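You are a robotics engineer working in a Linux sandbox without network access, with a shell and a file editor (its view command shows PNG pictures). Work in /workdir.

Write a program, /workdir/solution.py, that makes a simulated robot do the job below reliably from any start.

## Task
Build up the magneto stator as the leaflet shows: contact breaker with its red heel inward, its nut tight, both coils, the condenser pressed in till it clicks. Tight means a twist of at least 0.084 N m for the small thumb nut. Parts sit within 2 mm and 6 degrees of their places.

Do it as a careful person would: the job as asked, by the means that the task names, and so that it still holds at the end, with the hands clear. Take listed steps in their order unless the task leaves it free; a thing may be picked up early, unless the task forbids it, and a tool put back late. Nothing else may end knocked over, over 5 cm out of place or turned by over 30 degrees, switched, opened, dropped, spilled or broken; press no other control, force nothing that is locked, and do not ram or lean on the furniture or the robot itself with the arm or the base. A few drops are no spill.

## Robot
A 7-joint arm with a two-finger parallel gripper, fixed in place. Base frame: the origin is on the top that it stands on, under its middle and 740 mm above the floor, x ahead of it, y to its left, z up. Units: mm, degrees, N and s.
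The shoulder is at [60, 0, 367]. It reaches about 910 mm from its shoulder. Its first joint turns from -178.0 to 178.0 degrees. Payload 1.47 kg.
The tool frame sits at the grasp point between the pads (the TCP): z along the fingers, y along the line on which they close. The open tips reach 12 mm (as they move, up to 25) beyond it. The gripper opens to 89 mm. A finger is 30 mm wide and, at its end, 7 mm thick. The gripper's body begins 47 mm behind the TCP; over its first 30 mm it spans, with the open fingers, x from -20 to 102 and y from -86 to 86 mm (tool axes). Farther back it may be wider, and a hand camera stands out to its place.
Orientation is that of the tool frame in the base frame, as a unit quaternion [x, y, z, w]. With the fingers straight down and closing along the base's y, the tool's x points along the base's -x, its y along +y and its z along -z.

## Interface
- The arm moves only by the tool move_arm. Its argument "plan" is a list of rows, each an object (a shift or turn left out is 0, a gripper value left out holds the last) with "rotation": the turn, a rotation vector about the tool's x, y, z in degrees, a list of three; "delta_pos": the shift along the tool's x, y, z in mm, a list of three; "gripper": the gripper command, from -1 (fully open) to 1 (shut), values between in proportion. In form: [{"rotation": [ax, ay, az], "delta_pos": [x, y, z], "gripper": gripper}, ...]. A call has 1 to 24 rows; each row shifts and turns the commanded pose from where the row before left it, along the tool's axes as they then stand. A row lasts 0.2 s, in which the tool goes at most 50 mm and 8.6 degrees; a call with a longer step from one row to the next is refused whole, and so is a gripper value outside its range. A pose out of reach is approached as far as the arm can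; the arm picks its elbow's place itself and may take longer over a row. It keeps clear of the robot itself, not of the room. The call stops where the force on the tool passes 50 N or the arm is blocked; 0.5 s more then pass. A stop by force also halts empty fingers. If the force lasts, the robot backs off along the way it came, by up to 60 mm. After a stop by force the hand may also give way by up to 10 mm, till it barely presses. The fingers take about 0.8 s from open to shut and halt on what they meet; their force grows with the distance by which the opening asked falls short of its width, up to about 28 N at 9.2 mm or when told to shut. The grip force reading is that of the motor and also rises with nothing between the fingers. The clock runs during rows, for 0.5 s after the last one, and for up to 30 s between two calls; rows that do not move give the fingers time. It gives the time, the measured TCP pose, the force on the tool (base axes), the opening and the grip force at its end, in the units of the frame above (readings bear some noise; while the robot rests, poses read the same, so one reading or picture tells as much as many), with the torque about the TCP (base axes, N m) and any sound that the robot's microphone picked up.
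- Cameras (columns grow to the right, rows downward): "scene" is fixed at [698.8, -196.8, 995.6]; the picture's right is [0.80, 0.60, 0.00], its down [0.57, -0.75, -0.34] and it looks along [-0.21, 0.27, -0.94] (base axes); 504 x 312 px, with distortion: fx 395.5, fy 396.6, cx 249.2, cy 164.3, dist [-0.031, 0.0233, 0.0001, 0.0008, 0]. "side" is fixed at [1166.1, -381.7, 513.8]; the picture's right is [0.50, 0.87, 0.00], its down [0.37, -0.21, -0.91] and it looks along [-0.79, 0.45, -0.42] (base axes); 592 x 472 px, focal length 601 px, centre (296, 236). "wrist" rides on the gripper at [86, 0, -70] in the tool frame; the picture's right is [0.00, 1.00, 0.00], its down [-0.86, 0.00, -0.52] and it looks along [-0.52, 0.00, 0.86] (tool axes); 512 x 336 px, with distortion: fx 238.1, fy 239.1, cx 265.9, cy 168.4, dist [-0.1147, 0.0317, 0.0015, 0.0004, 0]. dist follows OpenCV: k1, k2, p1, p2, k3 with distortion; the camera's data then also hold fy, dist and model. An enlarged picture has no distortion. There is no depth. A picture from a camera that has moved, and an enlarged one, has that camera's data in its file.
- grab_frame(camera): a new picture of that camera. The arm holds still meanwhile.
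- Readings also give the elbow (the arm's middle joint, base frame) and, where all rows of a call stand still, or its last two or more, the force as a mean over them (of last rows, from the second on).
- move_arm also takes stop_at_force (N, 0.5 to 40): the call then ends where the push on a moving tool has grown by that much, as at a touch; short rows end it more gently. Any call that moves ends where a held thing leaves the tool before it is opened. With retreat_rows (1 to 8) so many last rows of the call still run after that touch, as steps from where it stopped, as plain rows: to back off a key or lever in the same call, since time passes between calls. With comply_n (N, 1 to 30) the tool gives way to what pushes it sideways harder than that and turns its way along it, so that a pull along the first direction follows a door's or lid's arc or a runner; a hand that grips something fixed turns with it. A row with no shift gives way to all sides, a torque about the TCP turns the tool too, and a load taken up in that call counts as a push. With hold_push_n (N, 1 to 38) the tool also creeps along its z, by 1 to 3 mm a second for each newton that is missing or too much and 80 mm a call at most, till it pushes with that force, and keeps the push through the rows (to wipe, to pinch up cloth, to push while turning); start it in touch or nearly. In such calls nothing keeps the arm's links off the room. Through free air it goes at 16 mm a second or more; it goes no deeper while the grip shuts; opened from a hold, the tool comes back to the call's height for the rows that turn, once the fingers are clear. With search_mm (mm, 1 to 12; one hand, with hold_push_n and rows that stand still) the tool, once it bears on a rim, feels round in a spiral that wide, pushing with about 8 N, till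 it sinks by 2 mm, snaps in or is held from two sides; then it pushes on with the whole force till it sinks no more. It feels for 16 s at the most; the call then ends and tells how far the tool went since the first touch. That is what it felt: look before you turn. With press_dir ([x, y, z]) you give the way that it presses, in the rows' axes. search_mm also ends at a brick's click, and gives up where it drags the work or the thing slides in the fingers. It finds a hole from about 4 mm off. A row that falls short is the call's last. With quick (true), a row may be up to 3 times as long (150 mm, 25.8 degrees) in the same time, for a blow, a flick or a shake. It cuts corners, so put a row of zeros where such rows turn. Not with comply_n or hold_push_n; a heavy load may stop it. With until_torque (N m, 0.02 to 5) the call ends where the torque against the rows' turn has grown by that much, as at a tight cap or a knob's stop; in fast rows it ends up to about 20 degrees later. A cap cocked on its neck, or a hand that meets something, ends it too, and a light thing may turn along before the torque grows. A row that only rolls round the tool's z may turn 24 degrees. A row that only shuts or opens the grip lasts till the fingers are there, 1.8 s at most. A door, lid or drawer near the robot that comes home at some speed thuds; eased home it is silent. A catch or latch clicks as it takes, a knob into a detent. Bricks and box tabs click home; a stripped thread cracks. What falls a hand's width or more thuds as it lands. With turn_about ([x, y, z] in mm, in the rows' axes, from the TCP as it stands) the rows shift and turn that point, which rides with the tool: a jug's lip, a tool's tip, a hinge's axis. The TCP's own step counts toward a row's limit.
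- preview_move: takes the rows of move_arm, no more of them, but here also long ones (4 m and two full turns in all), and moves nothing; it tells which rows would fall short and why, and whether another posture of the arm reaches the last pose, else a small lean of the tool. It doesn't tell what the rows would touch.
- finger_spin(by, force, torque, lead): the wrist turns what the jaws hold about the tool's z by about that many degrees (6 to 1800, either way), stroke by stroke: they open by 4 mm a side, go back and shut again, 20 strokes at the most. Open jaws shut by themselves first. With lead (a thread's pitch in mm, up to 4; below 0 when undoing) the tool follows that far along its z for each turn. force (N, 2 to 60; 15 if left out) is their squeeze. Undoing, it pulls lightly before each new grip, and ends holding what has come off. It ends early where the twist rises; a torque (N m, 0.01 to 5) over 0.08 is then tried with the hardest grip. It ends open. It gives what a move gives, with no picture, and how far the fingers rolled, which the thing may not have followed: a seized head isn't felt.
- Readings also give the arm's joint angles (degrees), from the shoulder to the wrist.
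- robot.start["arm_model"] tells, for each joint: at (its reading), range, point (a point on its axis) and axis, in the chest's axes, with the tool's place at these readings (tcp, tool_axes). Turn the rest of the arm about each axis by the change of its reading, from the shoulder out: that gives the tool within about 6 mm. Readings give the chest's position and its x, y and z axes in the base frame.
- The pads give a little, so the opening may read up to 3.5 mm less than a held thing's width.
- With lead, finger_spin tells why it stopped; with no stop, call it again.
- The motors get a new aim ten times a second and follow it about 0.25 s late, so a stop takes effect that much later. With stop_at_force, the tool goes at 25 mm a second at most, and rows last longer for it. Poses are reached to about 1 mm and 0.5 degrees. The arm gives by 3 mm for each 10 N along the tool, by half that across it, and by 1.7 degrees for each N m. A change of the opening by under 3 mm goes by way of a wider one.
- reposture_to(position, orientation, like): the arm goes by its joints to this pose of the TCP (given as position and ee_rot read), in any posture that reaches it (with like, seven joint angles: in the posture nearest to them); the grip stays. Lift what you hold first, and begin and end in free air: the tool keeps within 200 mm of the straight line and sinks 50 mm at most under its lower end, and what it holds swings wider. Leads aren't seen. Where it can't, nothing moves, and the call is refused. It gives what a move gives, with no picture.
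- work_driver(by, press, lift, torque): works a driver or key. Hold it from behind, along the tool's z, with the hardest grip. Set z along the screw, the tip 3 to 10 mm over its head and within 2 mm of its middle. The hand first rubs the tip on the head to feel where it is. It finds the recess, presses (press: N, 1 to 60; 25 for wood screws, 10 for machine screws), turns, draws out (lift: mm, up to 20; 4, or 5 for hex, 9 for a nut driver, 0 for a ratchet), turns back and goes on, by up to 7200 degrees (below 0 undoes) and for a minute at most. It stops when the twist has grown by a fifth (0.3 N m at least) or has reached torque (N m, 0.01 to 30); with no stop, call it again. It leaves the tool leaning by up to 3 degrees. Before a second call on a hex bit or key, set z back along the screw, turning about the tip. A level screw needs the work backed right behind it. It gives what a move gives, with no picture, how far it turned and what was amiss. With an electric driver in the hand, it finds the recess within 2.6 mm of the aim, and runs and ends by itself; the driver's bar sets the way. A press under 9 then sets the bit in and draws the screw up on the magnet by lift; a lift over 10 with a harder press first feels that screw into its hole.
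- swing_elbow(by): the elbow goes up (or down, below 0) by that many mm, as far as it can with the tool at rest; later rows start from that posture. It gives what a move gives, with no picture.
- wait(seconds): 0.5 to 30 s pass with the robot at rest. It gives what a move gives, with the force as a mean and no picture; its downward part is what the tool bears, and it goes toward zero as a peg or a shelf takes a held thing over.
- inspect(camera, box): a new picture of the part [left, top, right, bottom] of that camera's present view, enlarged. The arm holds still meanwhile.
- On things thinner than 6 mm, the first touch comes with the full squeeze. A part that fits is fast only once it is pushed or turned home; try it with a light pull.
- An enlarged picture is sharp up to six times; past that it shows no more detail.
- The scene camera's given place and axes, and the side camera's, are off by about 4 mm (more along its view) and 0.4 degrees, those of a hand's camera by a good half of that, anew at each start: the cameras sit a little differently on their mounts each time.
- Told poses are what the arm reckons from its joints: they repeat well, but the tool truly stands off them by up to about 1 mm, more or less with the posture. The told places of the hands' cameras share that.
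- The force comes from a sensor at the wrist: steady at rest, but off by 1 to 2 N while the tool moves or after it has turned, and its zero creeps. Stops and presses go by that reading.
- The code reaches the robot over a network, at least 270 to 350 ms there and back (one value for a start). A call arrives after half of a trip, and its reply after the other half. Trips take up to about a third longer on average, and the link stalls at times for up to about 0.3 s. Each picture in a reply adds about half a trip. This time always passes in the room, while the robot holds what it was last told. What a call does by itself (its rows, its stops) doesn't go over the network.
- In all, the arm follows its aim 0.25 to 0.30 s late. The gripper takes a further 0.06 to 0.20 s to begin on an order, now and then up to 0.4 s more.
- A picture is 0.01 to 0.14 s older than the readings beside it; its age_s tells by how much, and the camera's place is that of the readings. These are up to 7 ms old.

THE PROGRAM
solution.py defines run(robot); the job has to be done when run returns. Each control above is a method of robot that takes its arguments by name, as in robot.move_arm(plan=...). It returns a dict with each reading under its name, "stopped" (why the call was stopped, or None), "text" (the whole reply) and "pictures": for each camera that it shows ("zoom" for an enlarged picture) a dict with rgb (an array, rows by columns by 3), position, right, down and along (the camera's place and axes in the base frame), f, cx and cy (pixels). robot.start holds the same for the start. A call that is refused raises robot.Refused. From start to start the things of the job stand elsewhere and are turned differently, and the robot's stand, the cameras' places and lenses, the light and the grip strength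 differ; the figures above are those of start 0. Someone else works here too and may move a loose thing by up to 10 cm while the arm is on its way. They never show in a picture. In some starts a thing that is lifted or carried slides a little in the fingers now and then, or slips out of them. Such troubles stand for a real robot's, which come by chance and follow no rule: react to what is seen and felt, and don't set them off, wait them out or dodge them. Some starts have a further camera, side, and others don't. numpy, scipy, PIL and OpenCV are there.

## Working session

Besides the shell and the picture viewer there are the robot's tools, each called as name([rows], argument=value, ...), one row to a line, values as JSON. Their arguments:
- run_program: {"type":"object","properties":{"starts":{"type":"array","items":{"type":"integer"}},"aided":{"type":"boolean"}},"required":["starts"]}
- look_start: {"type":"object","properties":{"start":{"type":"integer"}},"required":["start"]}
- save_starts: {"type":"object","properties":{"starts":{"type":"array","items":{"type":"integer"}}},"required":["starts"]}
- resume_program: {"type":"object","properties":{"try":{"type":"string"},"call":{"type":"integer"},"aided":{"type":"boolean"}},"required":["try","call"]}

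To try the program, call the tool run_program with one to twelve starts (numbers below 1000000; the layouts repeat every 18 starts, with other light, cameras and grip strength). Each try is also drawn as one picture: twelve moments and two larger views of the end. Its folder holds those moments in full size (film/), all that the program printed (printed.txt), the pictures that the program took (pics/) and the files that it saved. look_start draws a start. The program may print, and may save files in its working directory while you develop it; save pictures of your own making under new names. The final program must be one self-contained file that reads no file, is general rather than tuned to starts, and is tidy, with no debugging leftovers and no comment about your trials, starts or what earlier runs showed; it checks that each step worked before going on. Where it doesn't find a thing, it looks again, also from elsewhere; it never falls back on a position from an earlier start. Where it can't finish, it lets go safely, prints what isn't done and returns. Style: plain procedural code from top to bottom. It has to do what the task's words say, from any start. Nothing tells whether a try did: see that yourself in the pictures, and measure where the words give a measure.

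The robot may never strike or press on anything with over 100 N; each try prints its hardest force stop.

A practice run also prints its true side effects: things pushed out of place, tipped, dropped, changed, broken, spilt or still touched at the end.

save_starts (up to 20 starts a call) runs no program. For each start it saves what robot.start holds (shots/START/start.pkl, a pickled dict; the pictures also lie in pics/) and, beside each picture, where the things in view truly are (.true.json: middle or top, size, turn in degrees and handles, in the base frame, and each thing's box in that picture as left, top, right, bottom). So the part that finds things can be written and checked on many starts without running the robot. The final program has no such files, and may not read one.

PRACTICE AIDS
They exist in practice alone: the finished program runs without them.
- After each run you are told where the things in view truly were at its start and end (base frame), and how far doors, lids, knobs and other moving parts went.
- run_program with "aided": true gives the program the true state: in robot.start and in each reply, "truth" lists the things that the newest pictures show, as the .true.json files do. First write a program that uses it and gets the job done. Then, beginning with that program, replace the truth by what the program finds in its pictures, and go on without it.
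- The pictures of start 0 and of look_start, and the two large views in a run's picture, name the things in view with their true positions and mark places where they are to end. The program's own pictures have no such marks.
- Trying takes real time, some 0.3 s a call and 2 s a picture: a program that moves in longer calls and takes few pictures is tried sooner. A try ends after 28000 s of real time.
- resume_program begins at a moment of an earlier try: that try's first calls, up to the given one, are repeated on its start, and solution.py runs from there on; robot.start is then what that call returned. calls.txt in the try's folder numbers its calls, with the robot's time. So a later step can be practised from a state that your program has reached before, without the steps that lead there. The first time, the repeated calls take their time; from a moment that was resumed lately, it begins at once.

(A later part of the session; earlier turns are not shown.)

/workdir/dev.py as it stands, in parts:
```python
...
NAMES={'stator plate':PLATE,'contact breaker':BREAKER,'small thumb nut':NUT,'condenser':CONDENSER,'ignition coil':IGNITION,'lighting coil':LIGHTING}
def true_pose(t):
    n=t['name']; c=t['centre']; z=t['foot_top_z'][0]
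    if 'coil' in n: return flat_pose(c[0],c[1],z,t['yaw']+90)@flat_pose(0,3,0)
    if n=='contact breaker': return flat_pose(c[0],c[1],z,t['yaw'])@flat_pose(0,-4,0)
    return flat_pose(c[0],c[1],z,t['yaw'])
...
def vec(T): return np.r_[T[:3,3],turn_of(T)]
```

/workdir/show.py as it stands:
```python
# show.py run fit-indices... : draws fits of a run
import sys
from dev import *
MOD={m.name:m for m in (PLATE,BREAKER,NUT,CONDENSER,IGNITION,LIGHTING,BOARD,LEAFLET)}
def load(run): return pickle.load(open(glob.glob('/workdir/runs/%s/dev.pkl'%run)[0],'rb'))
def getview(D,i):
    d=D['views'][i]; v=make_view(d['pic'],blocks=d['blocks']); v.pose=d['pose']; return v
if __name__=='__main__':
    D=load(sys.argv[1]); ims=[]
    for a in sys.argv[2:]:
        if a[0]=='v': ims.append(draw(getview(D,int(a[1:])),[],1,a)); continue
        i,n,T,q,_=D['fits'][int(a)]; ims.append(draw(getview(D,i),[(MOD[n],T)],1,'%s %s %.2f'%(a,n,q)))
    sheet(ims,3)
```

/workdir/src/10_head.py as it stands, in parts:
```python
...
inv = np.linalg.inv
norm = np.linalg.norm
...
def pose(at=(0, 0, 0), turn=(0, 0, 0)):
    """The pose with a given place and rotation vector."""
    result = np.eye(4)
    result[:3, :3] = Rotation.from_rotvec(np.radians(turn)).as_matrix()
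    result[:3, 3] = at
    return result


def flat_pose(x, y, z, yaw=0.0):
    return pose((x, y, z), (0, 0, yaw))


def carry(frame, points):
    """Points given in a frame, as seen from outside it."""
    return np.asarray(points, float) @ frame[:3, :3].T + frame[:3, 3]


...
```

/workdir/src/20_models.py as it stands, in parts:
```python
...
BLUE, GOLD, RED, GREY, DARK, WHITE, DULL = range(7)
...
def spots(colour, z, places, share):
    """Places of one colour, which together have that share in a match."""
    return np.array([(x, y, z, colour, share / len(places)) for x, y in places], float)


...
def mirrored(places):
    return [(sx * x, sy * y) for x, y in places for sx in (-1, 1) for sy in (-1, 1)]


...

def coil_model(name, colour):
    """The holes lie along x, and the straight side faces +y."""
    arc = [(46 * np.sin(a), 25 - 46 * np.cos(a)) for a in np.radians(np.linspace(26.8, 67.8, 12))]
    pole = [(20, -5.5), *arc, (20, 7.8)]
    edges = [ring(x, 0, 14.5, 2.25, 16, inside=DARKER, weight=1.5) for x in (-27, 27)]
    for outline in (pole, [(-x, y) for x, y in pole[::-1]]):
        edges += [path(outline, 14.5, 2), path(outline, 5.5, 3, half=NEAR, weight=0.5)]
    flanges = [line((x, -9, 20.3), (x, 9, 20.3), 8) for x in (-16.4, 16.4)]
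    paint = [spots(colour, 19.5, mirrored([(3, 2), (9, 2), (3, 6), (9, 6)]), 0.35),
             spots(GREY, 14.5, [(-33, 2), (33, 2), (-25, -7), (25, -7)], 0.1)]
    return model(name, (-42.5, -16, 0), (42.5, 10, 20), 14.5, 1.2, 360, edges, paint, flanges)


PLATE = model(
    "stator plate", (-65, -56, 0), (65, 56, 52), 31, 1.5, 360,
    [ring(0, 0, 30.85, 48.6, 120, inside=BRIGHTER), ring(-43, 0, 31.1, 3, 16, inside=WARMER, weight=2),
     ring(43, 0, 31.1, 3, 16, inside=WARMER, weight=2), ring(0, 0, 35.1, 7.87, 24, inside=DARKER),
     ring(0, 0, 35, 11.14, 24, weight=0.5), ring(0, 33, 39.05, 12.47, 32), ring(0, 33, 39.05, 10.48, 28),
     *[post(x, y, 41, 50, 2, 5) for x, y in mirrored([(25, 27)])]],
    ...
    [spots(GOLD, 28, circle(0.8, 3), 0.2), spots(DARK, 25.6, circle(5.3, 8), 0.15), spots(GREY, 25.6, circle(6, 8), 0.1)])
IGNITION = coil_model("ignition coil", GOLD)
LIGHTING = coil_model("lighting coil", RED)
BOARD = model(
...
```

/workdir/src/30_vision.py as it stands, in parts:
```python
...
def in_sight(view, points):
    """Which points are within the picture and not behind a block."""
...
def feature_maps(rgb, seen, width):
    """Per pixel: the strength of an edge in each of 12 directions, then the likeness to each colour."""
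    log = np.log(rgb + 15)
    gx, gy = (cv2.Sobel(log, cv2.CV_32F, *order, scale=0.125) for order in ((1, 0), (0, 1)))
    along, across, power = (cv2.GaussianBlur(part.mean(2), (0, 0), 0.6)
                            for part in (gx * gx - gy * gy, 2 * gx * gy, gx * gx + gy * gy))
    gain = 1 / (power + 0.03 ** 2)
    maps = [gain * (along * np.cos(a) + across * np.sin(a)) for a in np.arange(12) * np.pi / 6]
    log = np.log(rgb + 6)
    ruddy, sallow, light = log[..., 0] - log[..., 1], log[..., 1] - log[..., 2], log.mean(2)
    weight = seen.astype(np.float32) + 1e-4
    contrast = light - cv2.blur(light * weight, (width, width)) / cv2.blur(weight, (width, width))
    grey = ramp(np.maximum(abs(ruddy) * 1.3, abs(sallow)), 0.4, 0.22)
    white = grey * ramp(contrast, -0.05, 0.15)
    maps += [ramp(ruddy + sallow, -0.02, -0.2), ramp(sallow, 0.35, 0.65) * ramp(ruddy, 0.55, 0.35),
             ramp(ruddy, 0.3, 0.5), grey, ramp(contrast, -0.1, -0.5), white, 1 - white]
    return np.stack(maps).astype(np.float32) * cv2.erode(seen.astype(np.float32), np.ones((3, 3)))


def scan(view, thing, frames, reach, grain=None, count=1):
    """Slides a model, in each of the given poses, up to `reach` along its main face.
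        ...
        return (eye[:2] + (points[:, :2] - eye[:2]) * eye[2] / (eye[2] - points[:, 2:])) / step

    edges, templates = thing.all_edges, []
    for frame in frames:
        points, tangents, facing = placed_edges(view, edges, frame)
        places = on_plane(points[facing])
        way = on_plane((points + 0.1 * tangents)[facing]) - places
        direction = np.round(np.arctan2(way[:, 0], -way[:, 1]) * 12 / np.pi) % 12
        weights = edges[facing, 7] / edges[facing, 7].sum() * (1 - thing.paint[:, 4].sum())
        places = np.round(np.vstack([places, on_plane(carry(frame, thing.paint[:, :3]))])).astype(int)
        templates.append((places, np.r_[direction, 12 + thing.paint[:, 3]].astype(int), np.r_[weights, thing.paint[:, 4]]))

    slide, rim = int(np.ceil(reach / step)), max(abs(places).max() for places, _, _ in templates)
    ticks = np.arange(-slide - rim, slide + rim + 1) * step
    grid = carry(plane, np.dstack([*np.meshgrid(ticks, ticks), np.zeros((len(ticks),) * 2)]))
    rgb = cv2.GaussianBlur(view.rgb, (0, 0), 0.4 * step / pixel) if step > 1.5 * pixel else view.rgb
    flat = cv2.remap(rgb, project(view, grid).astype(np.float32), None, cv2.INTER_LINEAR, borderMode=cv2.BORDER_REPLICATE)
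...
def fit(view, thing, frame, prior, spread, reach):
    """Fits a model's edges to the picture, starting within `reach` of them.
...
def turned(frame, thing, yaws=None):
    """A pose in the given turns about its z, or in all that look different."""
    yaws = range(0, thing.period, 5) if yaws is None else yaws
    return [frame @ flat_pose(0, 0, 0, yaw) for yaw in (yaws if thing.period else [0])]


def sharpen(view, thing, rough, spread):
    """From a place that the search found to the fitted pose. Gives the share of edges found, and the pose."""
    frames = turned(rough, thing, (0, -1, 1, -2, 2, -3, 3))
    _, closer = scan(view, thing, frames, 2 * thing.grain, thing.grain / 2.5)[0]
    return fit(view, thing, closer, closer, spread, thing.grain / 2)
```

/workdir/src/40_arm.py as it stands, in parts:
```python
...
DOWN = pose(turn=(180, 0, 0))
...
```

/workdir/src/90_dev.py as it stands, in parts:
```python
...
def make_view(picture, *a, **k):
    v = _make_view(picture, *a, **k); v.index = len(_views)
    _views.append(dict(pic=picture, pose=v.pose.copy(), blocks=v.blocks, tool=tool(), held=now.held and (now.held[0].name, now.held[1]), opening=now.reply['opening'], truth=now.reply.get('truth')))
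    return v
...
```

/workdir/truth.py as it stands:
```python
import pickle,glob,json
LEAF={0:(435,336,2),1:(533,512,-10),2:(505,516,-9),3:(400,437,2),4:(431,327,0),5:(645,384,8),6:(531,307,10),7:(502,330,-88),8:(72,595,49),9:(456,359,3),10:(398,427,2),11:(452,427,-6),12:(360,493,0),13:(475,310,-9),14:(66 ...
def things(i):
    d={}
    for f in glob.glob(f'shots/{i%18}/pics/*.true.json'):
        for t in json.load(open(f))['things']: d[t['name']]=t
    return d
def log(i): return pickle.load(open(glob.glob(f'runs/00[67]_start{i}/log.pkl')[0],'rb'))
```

```bash
cd /workdir && cat > t4.py <<'E'
exec(open('dev.py').read())
RES={n:[] for n in NAMES}
for i in range(18):
    L=log(i); TH=things(i)
    for n,m in NAMES.items():
        T0=true_pose(TH[n]); good=[];bad=[]
        for tag,ns in (('s_b1',('ignition coil','contact breaker','small thumb nut')),('s_b2',('lighting coil','condenser')),('s_plate',('stator plate',))):
            v=make_view([l for l in L if l['tag']==tag][0]['pic']); c=np.mean([TH[k]['centre'] for k in ns],0)
            if (tag=='s_plate')!=(m is PLATE): continue
            for s,T in scan(v,m,turned(flat_pose(c[0],c[1],T0[2,3]),m),125 if m is not PLATE else 40,None,3):
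                d=vec(inv(T0)@T); ok=norm(d[:2])<22 and (abs(d[5])<8 or not m.period)
                (good if ok else bad).append(s)
        RES[n].append((max(good,default=0),max(bad,default=0)))
for n,r in RES.items(): r=np.array(r); print(n,'\n',r[:,0],'\n',r[:,1])
E
time python3 t4.py
```

```text
stator plate 
 [0.78 0.82 0.82 0.79 0.88 0.54 0.86 0.83 0.79 0.87 0.86 0.84 0.49 0.84 0.91 0.89 0.75 0.84] 
 [-1. -1. -1. -1. -1. -1. -1. -1. -1. -1. -1. -1. -1. -1. -1. -1. -1. -1.]
contact breaker 
 [0.82 0.84 0.82 0.79 0.81 0.84 0.85 0.9  0.85 0.81 0.83 0.86 0.83 0.84 0.8  0.82 0.88 0.85] 
 [0.62 0.61 0.66 0.57 0.59 0.57 0.61 0.67 0.58 0.59 0.57 0.57 0.63 0.61 0.57 0.59 0.59 0.62]
small thumb nut 
 [0.69 0.82 0.79 0.77 0.84 0.78 0.79 0.76 0.74 0.77 0.78 0.75 0.68 0.8  0.81 0.8  0.75 0.8 ] 
 [0.51 0.48 0.53 0.51 0.52 0.5  0.51 0.44 0.52 0.49 0.49 0.49 0.5  0.52 0.49 0.52 0.51 0.49]
condenser 
 [0.73 0.81 0.82 0.81 0.83 0.73 0.74 0.75 0.76 0.76 0.76 0.77 0.   0.79 0.81 0.8  0.63 0.77] 
 [0.6  0.65 0.63 0.56 0.61 0.62 0.61 0.6  0.56 0.57 0.59 0.61 0.47 0.6  0.64 0.66 0.58 0.63]
ignition coil 
 [0.72 0.76 0.71 0.83 0.76 0.81 0.75 0.7  0.82 0.82 0.81 0.75 0.77 0.76 0.77 0.77 0.78 0.78] 
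 [0.49 0.58 0.41 0.45 0.47 0.45 0.43 0.49 0.48 0.47 0.42 0.45 0.34 0.42 0.49 0.5  0.43 0.49]
lighting coil 
 [0.73 0.65 0.48 0.75 0.56 0.8  0.77 0.82 0.83 0.8  0.75 0.74 0.61 0.77 0.71 0.76 0.75 0.84] 
 [0.37 0.42 0.36 0.48 0.41 0.47 0.4  0.41 0.47 0.47 0.46 0.41 0.42 0.41 0.42 0.42 0.44 0.46]
real	0m30.408s
user	0m29.326s
sys	0m1.336s
```

```bash
cd /workdir && sed -i 's/ramp(ruddy, 0.3, 0.5), grey/ramp(ruddy, 0.25, 0.42), grey/' src/30_vision.py && python3 - <<'E'
s=open('t4.py').read()
s=s.replace("(good if ok else bad).append(s)","q,_=sharpen(v,m,T,(20,20,1,.5,.5,20)) if s>0 else (0,0); (good if ok else bad).append((s+q)/2)")
s=s.replace("for n,m in NAMES.items():","for n,m in list(NAMES.items())[0:]:")
open('t4b.py','w').write(s)
E
time python3 t4b.py
```

```text
stator plate 
 [0.85 0.85 0.88 0.83 0.9  0.6  0.89 0.87 0.87 0.88 0.9  0.89 0.61 0.88 0.92 0.89 0.85 0.89] 
 [-0.5 -0.5 -0.5 -0.5 -0.5 -0.5 -0.5 -0.5 -0.5 -0.5 -0.5 -0.5 -0.5 -0.5 -0.5 -0.5 -0.5 -0.5]
contact breaker 
 [0.87 0.86 0.86 0.83 0.84 0.89 0.91 0.92 0.84 0.85 0.89 0.87 0.89 0.87 0.86 0.87 0.91 0.87] 
 [0.56 0.57 0.64 0.55 0.63 0.56 0.54 0.65 0.57 0.59 0.61 0.59 0.55 0.6  0.54 0.59 0.59 0.56]
small thumb nut 
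 [0.72 0.7  0.73 0.72 0.77 0.74 0.7  0.73 0.78 0.76 0.75 0.73 0.69 0.75 0.77 0.73 0.74 0.79] 
 [0.39 0.42 0.42 0.44 0.42 0.37 0.46 0.39 0.39 0.38 0.41 0.37 0.43 0.41 0.42 0.41 0.4  0.44]
condenser 
 [0.72 0.79 0.79 0.76 0.77 0.77 0.77 0.72 0.81 0.78 0.82 0.78 0.   0.81 0.79 0.74 0.7  0.77] 
 [0.47 0.56 0.56 0.5  0.55 0.53 0.56 0.48 0.53 0.45 0.47 0.5  0.41 0.55 0.59 0.54 0.44 0.57]
ignition coil 
 [0.8  0.81 0.78 0.82 0.83 0.86 0.83 0.71 0.85 0.86 0.84 0.78 0.77 0.85 0.86 0.83 0.86 0.82] 
 [0.68 0.74 0.6  0.68 0.66 0.69 0.69 0.7  0.71 0.7  0.66 0.66 0.44 0.66 0.68 0.68 0.64 0.7 ]
lighting coil 
 [0.81 0.81 0.65 0.83 0.72 0.86 0.86 0.87 0.88 0.87 0.84 0.82 0.57 0.84 0.82 0.83 0.8  0.88] 
 [0.63 0.64 0.63 0.65 0.65 0.69 0.66 0.56 0.68 0.68 0.67 0.62 0.6  0.68 0.68 0.67 0.68 0.66]
real	0m35.795s
user	0m34.735s
sys	0m1.308s
```

```bash
cd /workdir && python3 - <<'E'
s=open('src/20_models.py').read()
s=s.replace("def coil_model(name, colour):","def coil_model(name, colour, other_colour):")
s=s.replace('''    paint = [spots(colour, 19.5, mirrored([(3, 2), (9, 2), (3, 6), (9, 6)]), 0.35),
''','''    winding = mirrored([(3, 2), (9, 2), (3, 6), (9, 6)])
    paint = [spots(colour, 19.5, winding, 0.3), spots(other_colour, 19.5, winding, -0.2),
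''')
s=s.replace('"ignition coil", GOLD)','"ignition coil", GOLD, RED)').replace('"lighting coil", RED)','"lighting coil", RED, GOLD)')
open('src/20_models.py','w').write(s)
s=open('src/30_vision.py').read()
s=s.replace("(1 - thing.paint[:, 4].sum())","(1 - thing.paint[:, 4].clip(0).sum())")
a=s.index('def sharpen(')
s=s[:a]+'''def match(view, thing, frames, reach, spread):
    """Searches for a thing and fits it. Gives the quality of the match, from 0 to 1, and the pose."""
    best = (0.0, frames[0])
    for score, rough in scan(view, thing, frames, reach, count=1 + 2 * (reach > 40)):
        closer = scan(view, thing, turned(rough, thing, (0, -1, 1, -2, 2, -3, 3)), 2 * thing.grain, thing.grain / 2.5)[0][1]
        share, frame = fit(view, thing, closer, closer, spread, thing.grain / 2)
        visible = in_sight(view, carry(frame, thing.all_edges[:, :3])).mean()
        quality = min(share, score / max(visible, 0.3))
        if quality > best[0]:
            best = (quality, frame)
    return best

'''
open('src/30_vision.py','w').write(s)
s=open('t4.py').read()
a=s.index("            for s,T in scan"); b=s.index("        RES[n]")
s=s[:a]+'''            s,T=match(v,m,turned(flat_pose(c[0],c[1],T0[2,3]),m),125 if m is not PLATE else 40,(20,20,1,.5,.5,20))
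            d=vec(inv(T0)@T); ok=norm(d[:2])<22 and (abs(d[5])<8 or not m.period)
            (good if ok else bad).append(s)
'''+s[b:]
open('t4b.py','w').write(s)
E
time python3 t4b.py
cat > t5.py <<'E'
exec(open('show.py').read().split("if __name__")[0])
D=load('008_start4')
for k,(i,n,T,q,prior) in enumerate(D['fits']):
    d=D['views'][i]
    if d['held'] and d['held'][0]==n:
        v=getview(D,i); m=MOD[n]; o=[]
        for sp in ((4,.7,.3,1.5,3,1.5),(4,2,4,3,6,3)):
            q2,T2=fit(v,m,T,T,sp,.4)
            for _ in range(2): q2,T2=fit(v,m,T2,T2 if sp[2]>1 else T,sp,.3)
        cam=inv(v.pose)@T2; cam0=inv(v.pose)@T
        H=inv(pose()@v.pose@inv(inv(D['views'][0]['tool'])@D['views'][0]['pose']))@T2@DOWN
        print(k,n[:6],'%.2f %.2f'%(q,q2),'loose-tight',vec(inv(T)@T2),'in tool',H[:3,3],'axis',np.degrees(H[:2,2]))
E
python3 t5.py
```

```text
stator plate 
 [0.8  0.83 0.83 0.82 0.89 0.55 0.86 0.85 0.81 0.87 0.87 0.86 0.51 0.85 0.91 0.87 0.77 0.85] 
 [0. 0. 0. 0. 0. 0. 0. 0. 0. 0. 0. 0. 0. 0. 0. 0. 0. 0.]
contact breaker 
 [0.82 0.84 0.82 0.79 0.81 0.84 0.85 0.9  0.84 0.81 0.83 0.86 0.83 0.84 0.8  0.82 0.88 0.85] 
 [0.51 0.54 0.6  0.55 0.61 0.51 0.48 0.62 0.56 0.54 0.53 0.53 0.48 0.57 0.52 0.59 0.54 0.49]
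small thumb nut 
 [0.69 0.58 0.67 0.67 0.7  0.71 0.62 0.71 0.74 0.75 0.72 0.71 0.68 0.71 0.72 0.65 0.73 0.79] 
 [0.31 0.27 0.3  0.29 0.3  0.29 0.32 0.27 0.3  0.32 0.28 0.29 0.31 0.31 0.29 0.29 0.29 0.33]
condenser 
 [0.7  0.77 0.75 0.72 0.72 0.73 0.74 0.69 0.76 0.76 0.76 0.77 0.   0.79 0.77 0.69 0.63 0.77] 
 [0.36 0.47 0.49 0.44 0.49 0.45 0.5  0.36 0.51 0.43 0.36 0.38 0.37 0.5  0.54 0.42 0.34 0.51]
ignition coil 
 [0.7  0.74 0.66 0.81 0.73 0.8  0.73 0.68 0.8  0.81 0.79 0.73 0.75 0.73 0.75 0.74 0.76 0.76] 
 [0.35 0.46 0.39 0.3  0.42 0.32 0.31 0.32 0.31 0.33 0.32 0.3  0.35 0.33 0.36 0.33 0.29 0.35]
lighting coil 
 [0.73 0.64 0.52 0.72 0.59 0.78 0.75 0.8  0.81 0.79 0.75 0.74 0.49 0.75 0.71 0.75 0.72 0.83] 
 [0.27 0.34 0.27 0.33 0.29 0.33 0.34 0.29 0.41 0.34 0.3  0.31 0.31 0.3  0.29 0.29 0.3  0.31]
4 contac 0.81 0.81 loose-tight [ 0.06 -0.    0.06 -0.01 -0.05  0.01] in tool [-0.46  2.33 27.84] axis [ 0.74 -0.09]
5 contac 0.78 0.67 loose-tight [-2.93  0.18 -2.68  0.3   1.69  0.07] in tool [-3.41  2.17 30.62] axis [-0.92 -0.29]
6 contac 0.79 0.79 loose-tight [ 0.29 -0.    0.26 -0.02 -0.18 -0.02] in tool [-0.34  2.3  27.68] axis [ 0.9  -0.01]
8 contac 0.78 0.78 loose-tight [-0.25 -0.01 -0.22 -0.08  0.15  0.04] in tool [-0.63  2.36 27.96] axis [0.75 0.2 ]
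12 thumb  0.77 0.77 loose-tight [-0.06 -0.01 -0.06 -0.04 -0.02  0.48] in tool [-2.66 -1.76 38.52] axis [-0.14  0.47]
13 thumb  0.74 0.74 loose-tight [-0.01 -0.   -0.01 -0.   -0.01  0.43] in tool [-2.84 -1.74 38.68] axis [-0.28  0.53]
14 thumb  0.77 0.76 loose-tight [-0.1   0.   -0.12 -0.01 -0.03 -0.05] in tool [-2.94 -1.72 38.81] axis [-0.19  0.6 ]
16 thumb  0.76 0.76 loose-tight [-0.02  0.01 -0.02  0.01  0.01  0.24] in tool [-2.83 -1.79 38.67] axis [-0.24  0.4 ]
18 thumb  0.81 0.81 loose-tight [ 0.03 -0.    0.04 -0.01  0.01 -0.16] in tool [-2.76 -1.73 38.7 ] axis [0.01 0.58]
19 thumb  0.81 0.81 loose-tight [-0.11  0.02 -0.14  0.06 -0.05  0.54] in tool [-1.8  -1.89 40.05] axis [-0.43 -0.06]
20 thumb  0.81 0.81 loose-tight [0.01 0.02 0.02 0.05 0.02 0.66] in tool [-2.19 -2.1  39.72] axis [-0.23 -0.82]
21 thumb  0.70 0.71 loose-tight [-0.01 -0.05 -0.03 -0.15 -0.04 -0.07] in tool [-0.86 -1.5  40.3 ] axis [0.8  1.24]
22 thumb  0.83 0.83 loose-tight [ 0.06  0.01  0.07  0.02  0.03 -0.01] in tool [-1.51 -1.87 39.64] axis [1.53 0.12]
25 conden 0.69 0.70 loose-tight [-0.   -0.01 -0.01 -0.01 -0.01  0.47] in tool [-3.34 -1.85 38.15] axis [0.27 0.23]
26 conden 0.73 0.73 loose-tight [-0.03 -0.01 -0.03 -0.02  0.    1.7 ] in tool [-3.3  -1.87 38.1 ] axis [0.29 0.19]
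27 conden 0.82 0.81 loose-tight [-0.05  0.04 -0.04  0.05  0.01 -2.93] in tool [-3.29 -1.97 38.12] axis [0.32 0.  ]
29 conden 0.77 0.78 loose-tight [ 0.01  0.01  0.01  0.04  0.02 -1.24] in tool [-3.32 -1.89 38.2 ] axis [0.41 0.13]
31 conden 0.71 0.75 loose-tight [-0.43 -0.01 -0.31 -0.04  0.25 -3.16] in tool [-4.55 -2.03 39.04] axis [-0.09 -0.18]
34 igniti 0.91 0.89 loose-tight [ 0.14 -0.04 -0.15 -0.22 -0.1   0.01] in tool [-1.54 -1.84 31.89] axis [ 0.14 -0.13]
35 igniti 0.90 0.91 loose-tight [-0.07  0.14  0.09  0.54  0.06  0.01] in tool [-1.1  -1.38 31.41] axis [0.29 1.74]
36 igniti 0.87 0.87 loose-tight [-0.23  0.02  0.23  0.12  0.16  0.  ] in tool [-0.98 -1.51 31.31] axis [0.41 1.09]
38 igniti 0.87 0.86 loose-tight [-0.1  -0.03  0.09 -0.13  0.07  0.  ] in tool [-1.   -1.63 31.35] axis [0.41 0.71]
42 lighti 0.83 0.82 loose-tight [-0.01  0.03 -0.01  0.18 -0.01  0.02] in tool [-1.31 -2.21 31.56] axis [ 0.68 -0.37]
43 lighti 0.78 0.78 loose-tight [ 0.14  0.03  0.15  0.16 -0.11 -0.  ] in tool [-1.73 -2.17 31.95] axis [ 0.48 -0.52]
44 lighti 0.88 0.84 loose-tight [ 0.26  0.04  0.25  0.14 -0.17  0.  ] in tool [-0.26 -2.21 30.59] axis [ 1.32 -0.79]
46 lighti 0.81 0.79 loose-tight [ 0.04  0.03  0.04  0.13 -0.04  0.  ] in tool [-0.54 -2.27 30.85] axis [ 1.13 -0.98]
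real	0m40.511s
user	0m39.320s
sys	0m1.350s
```

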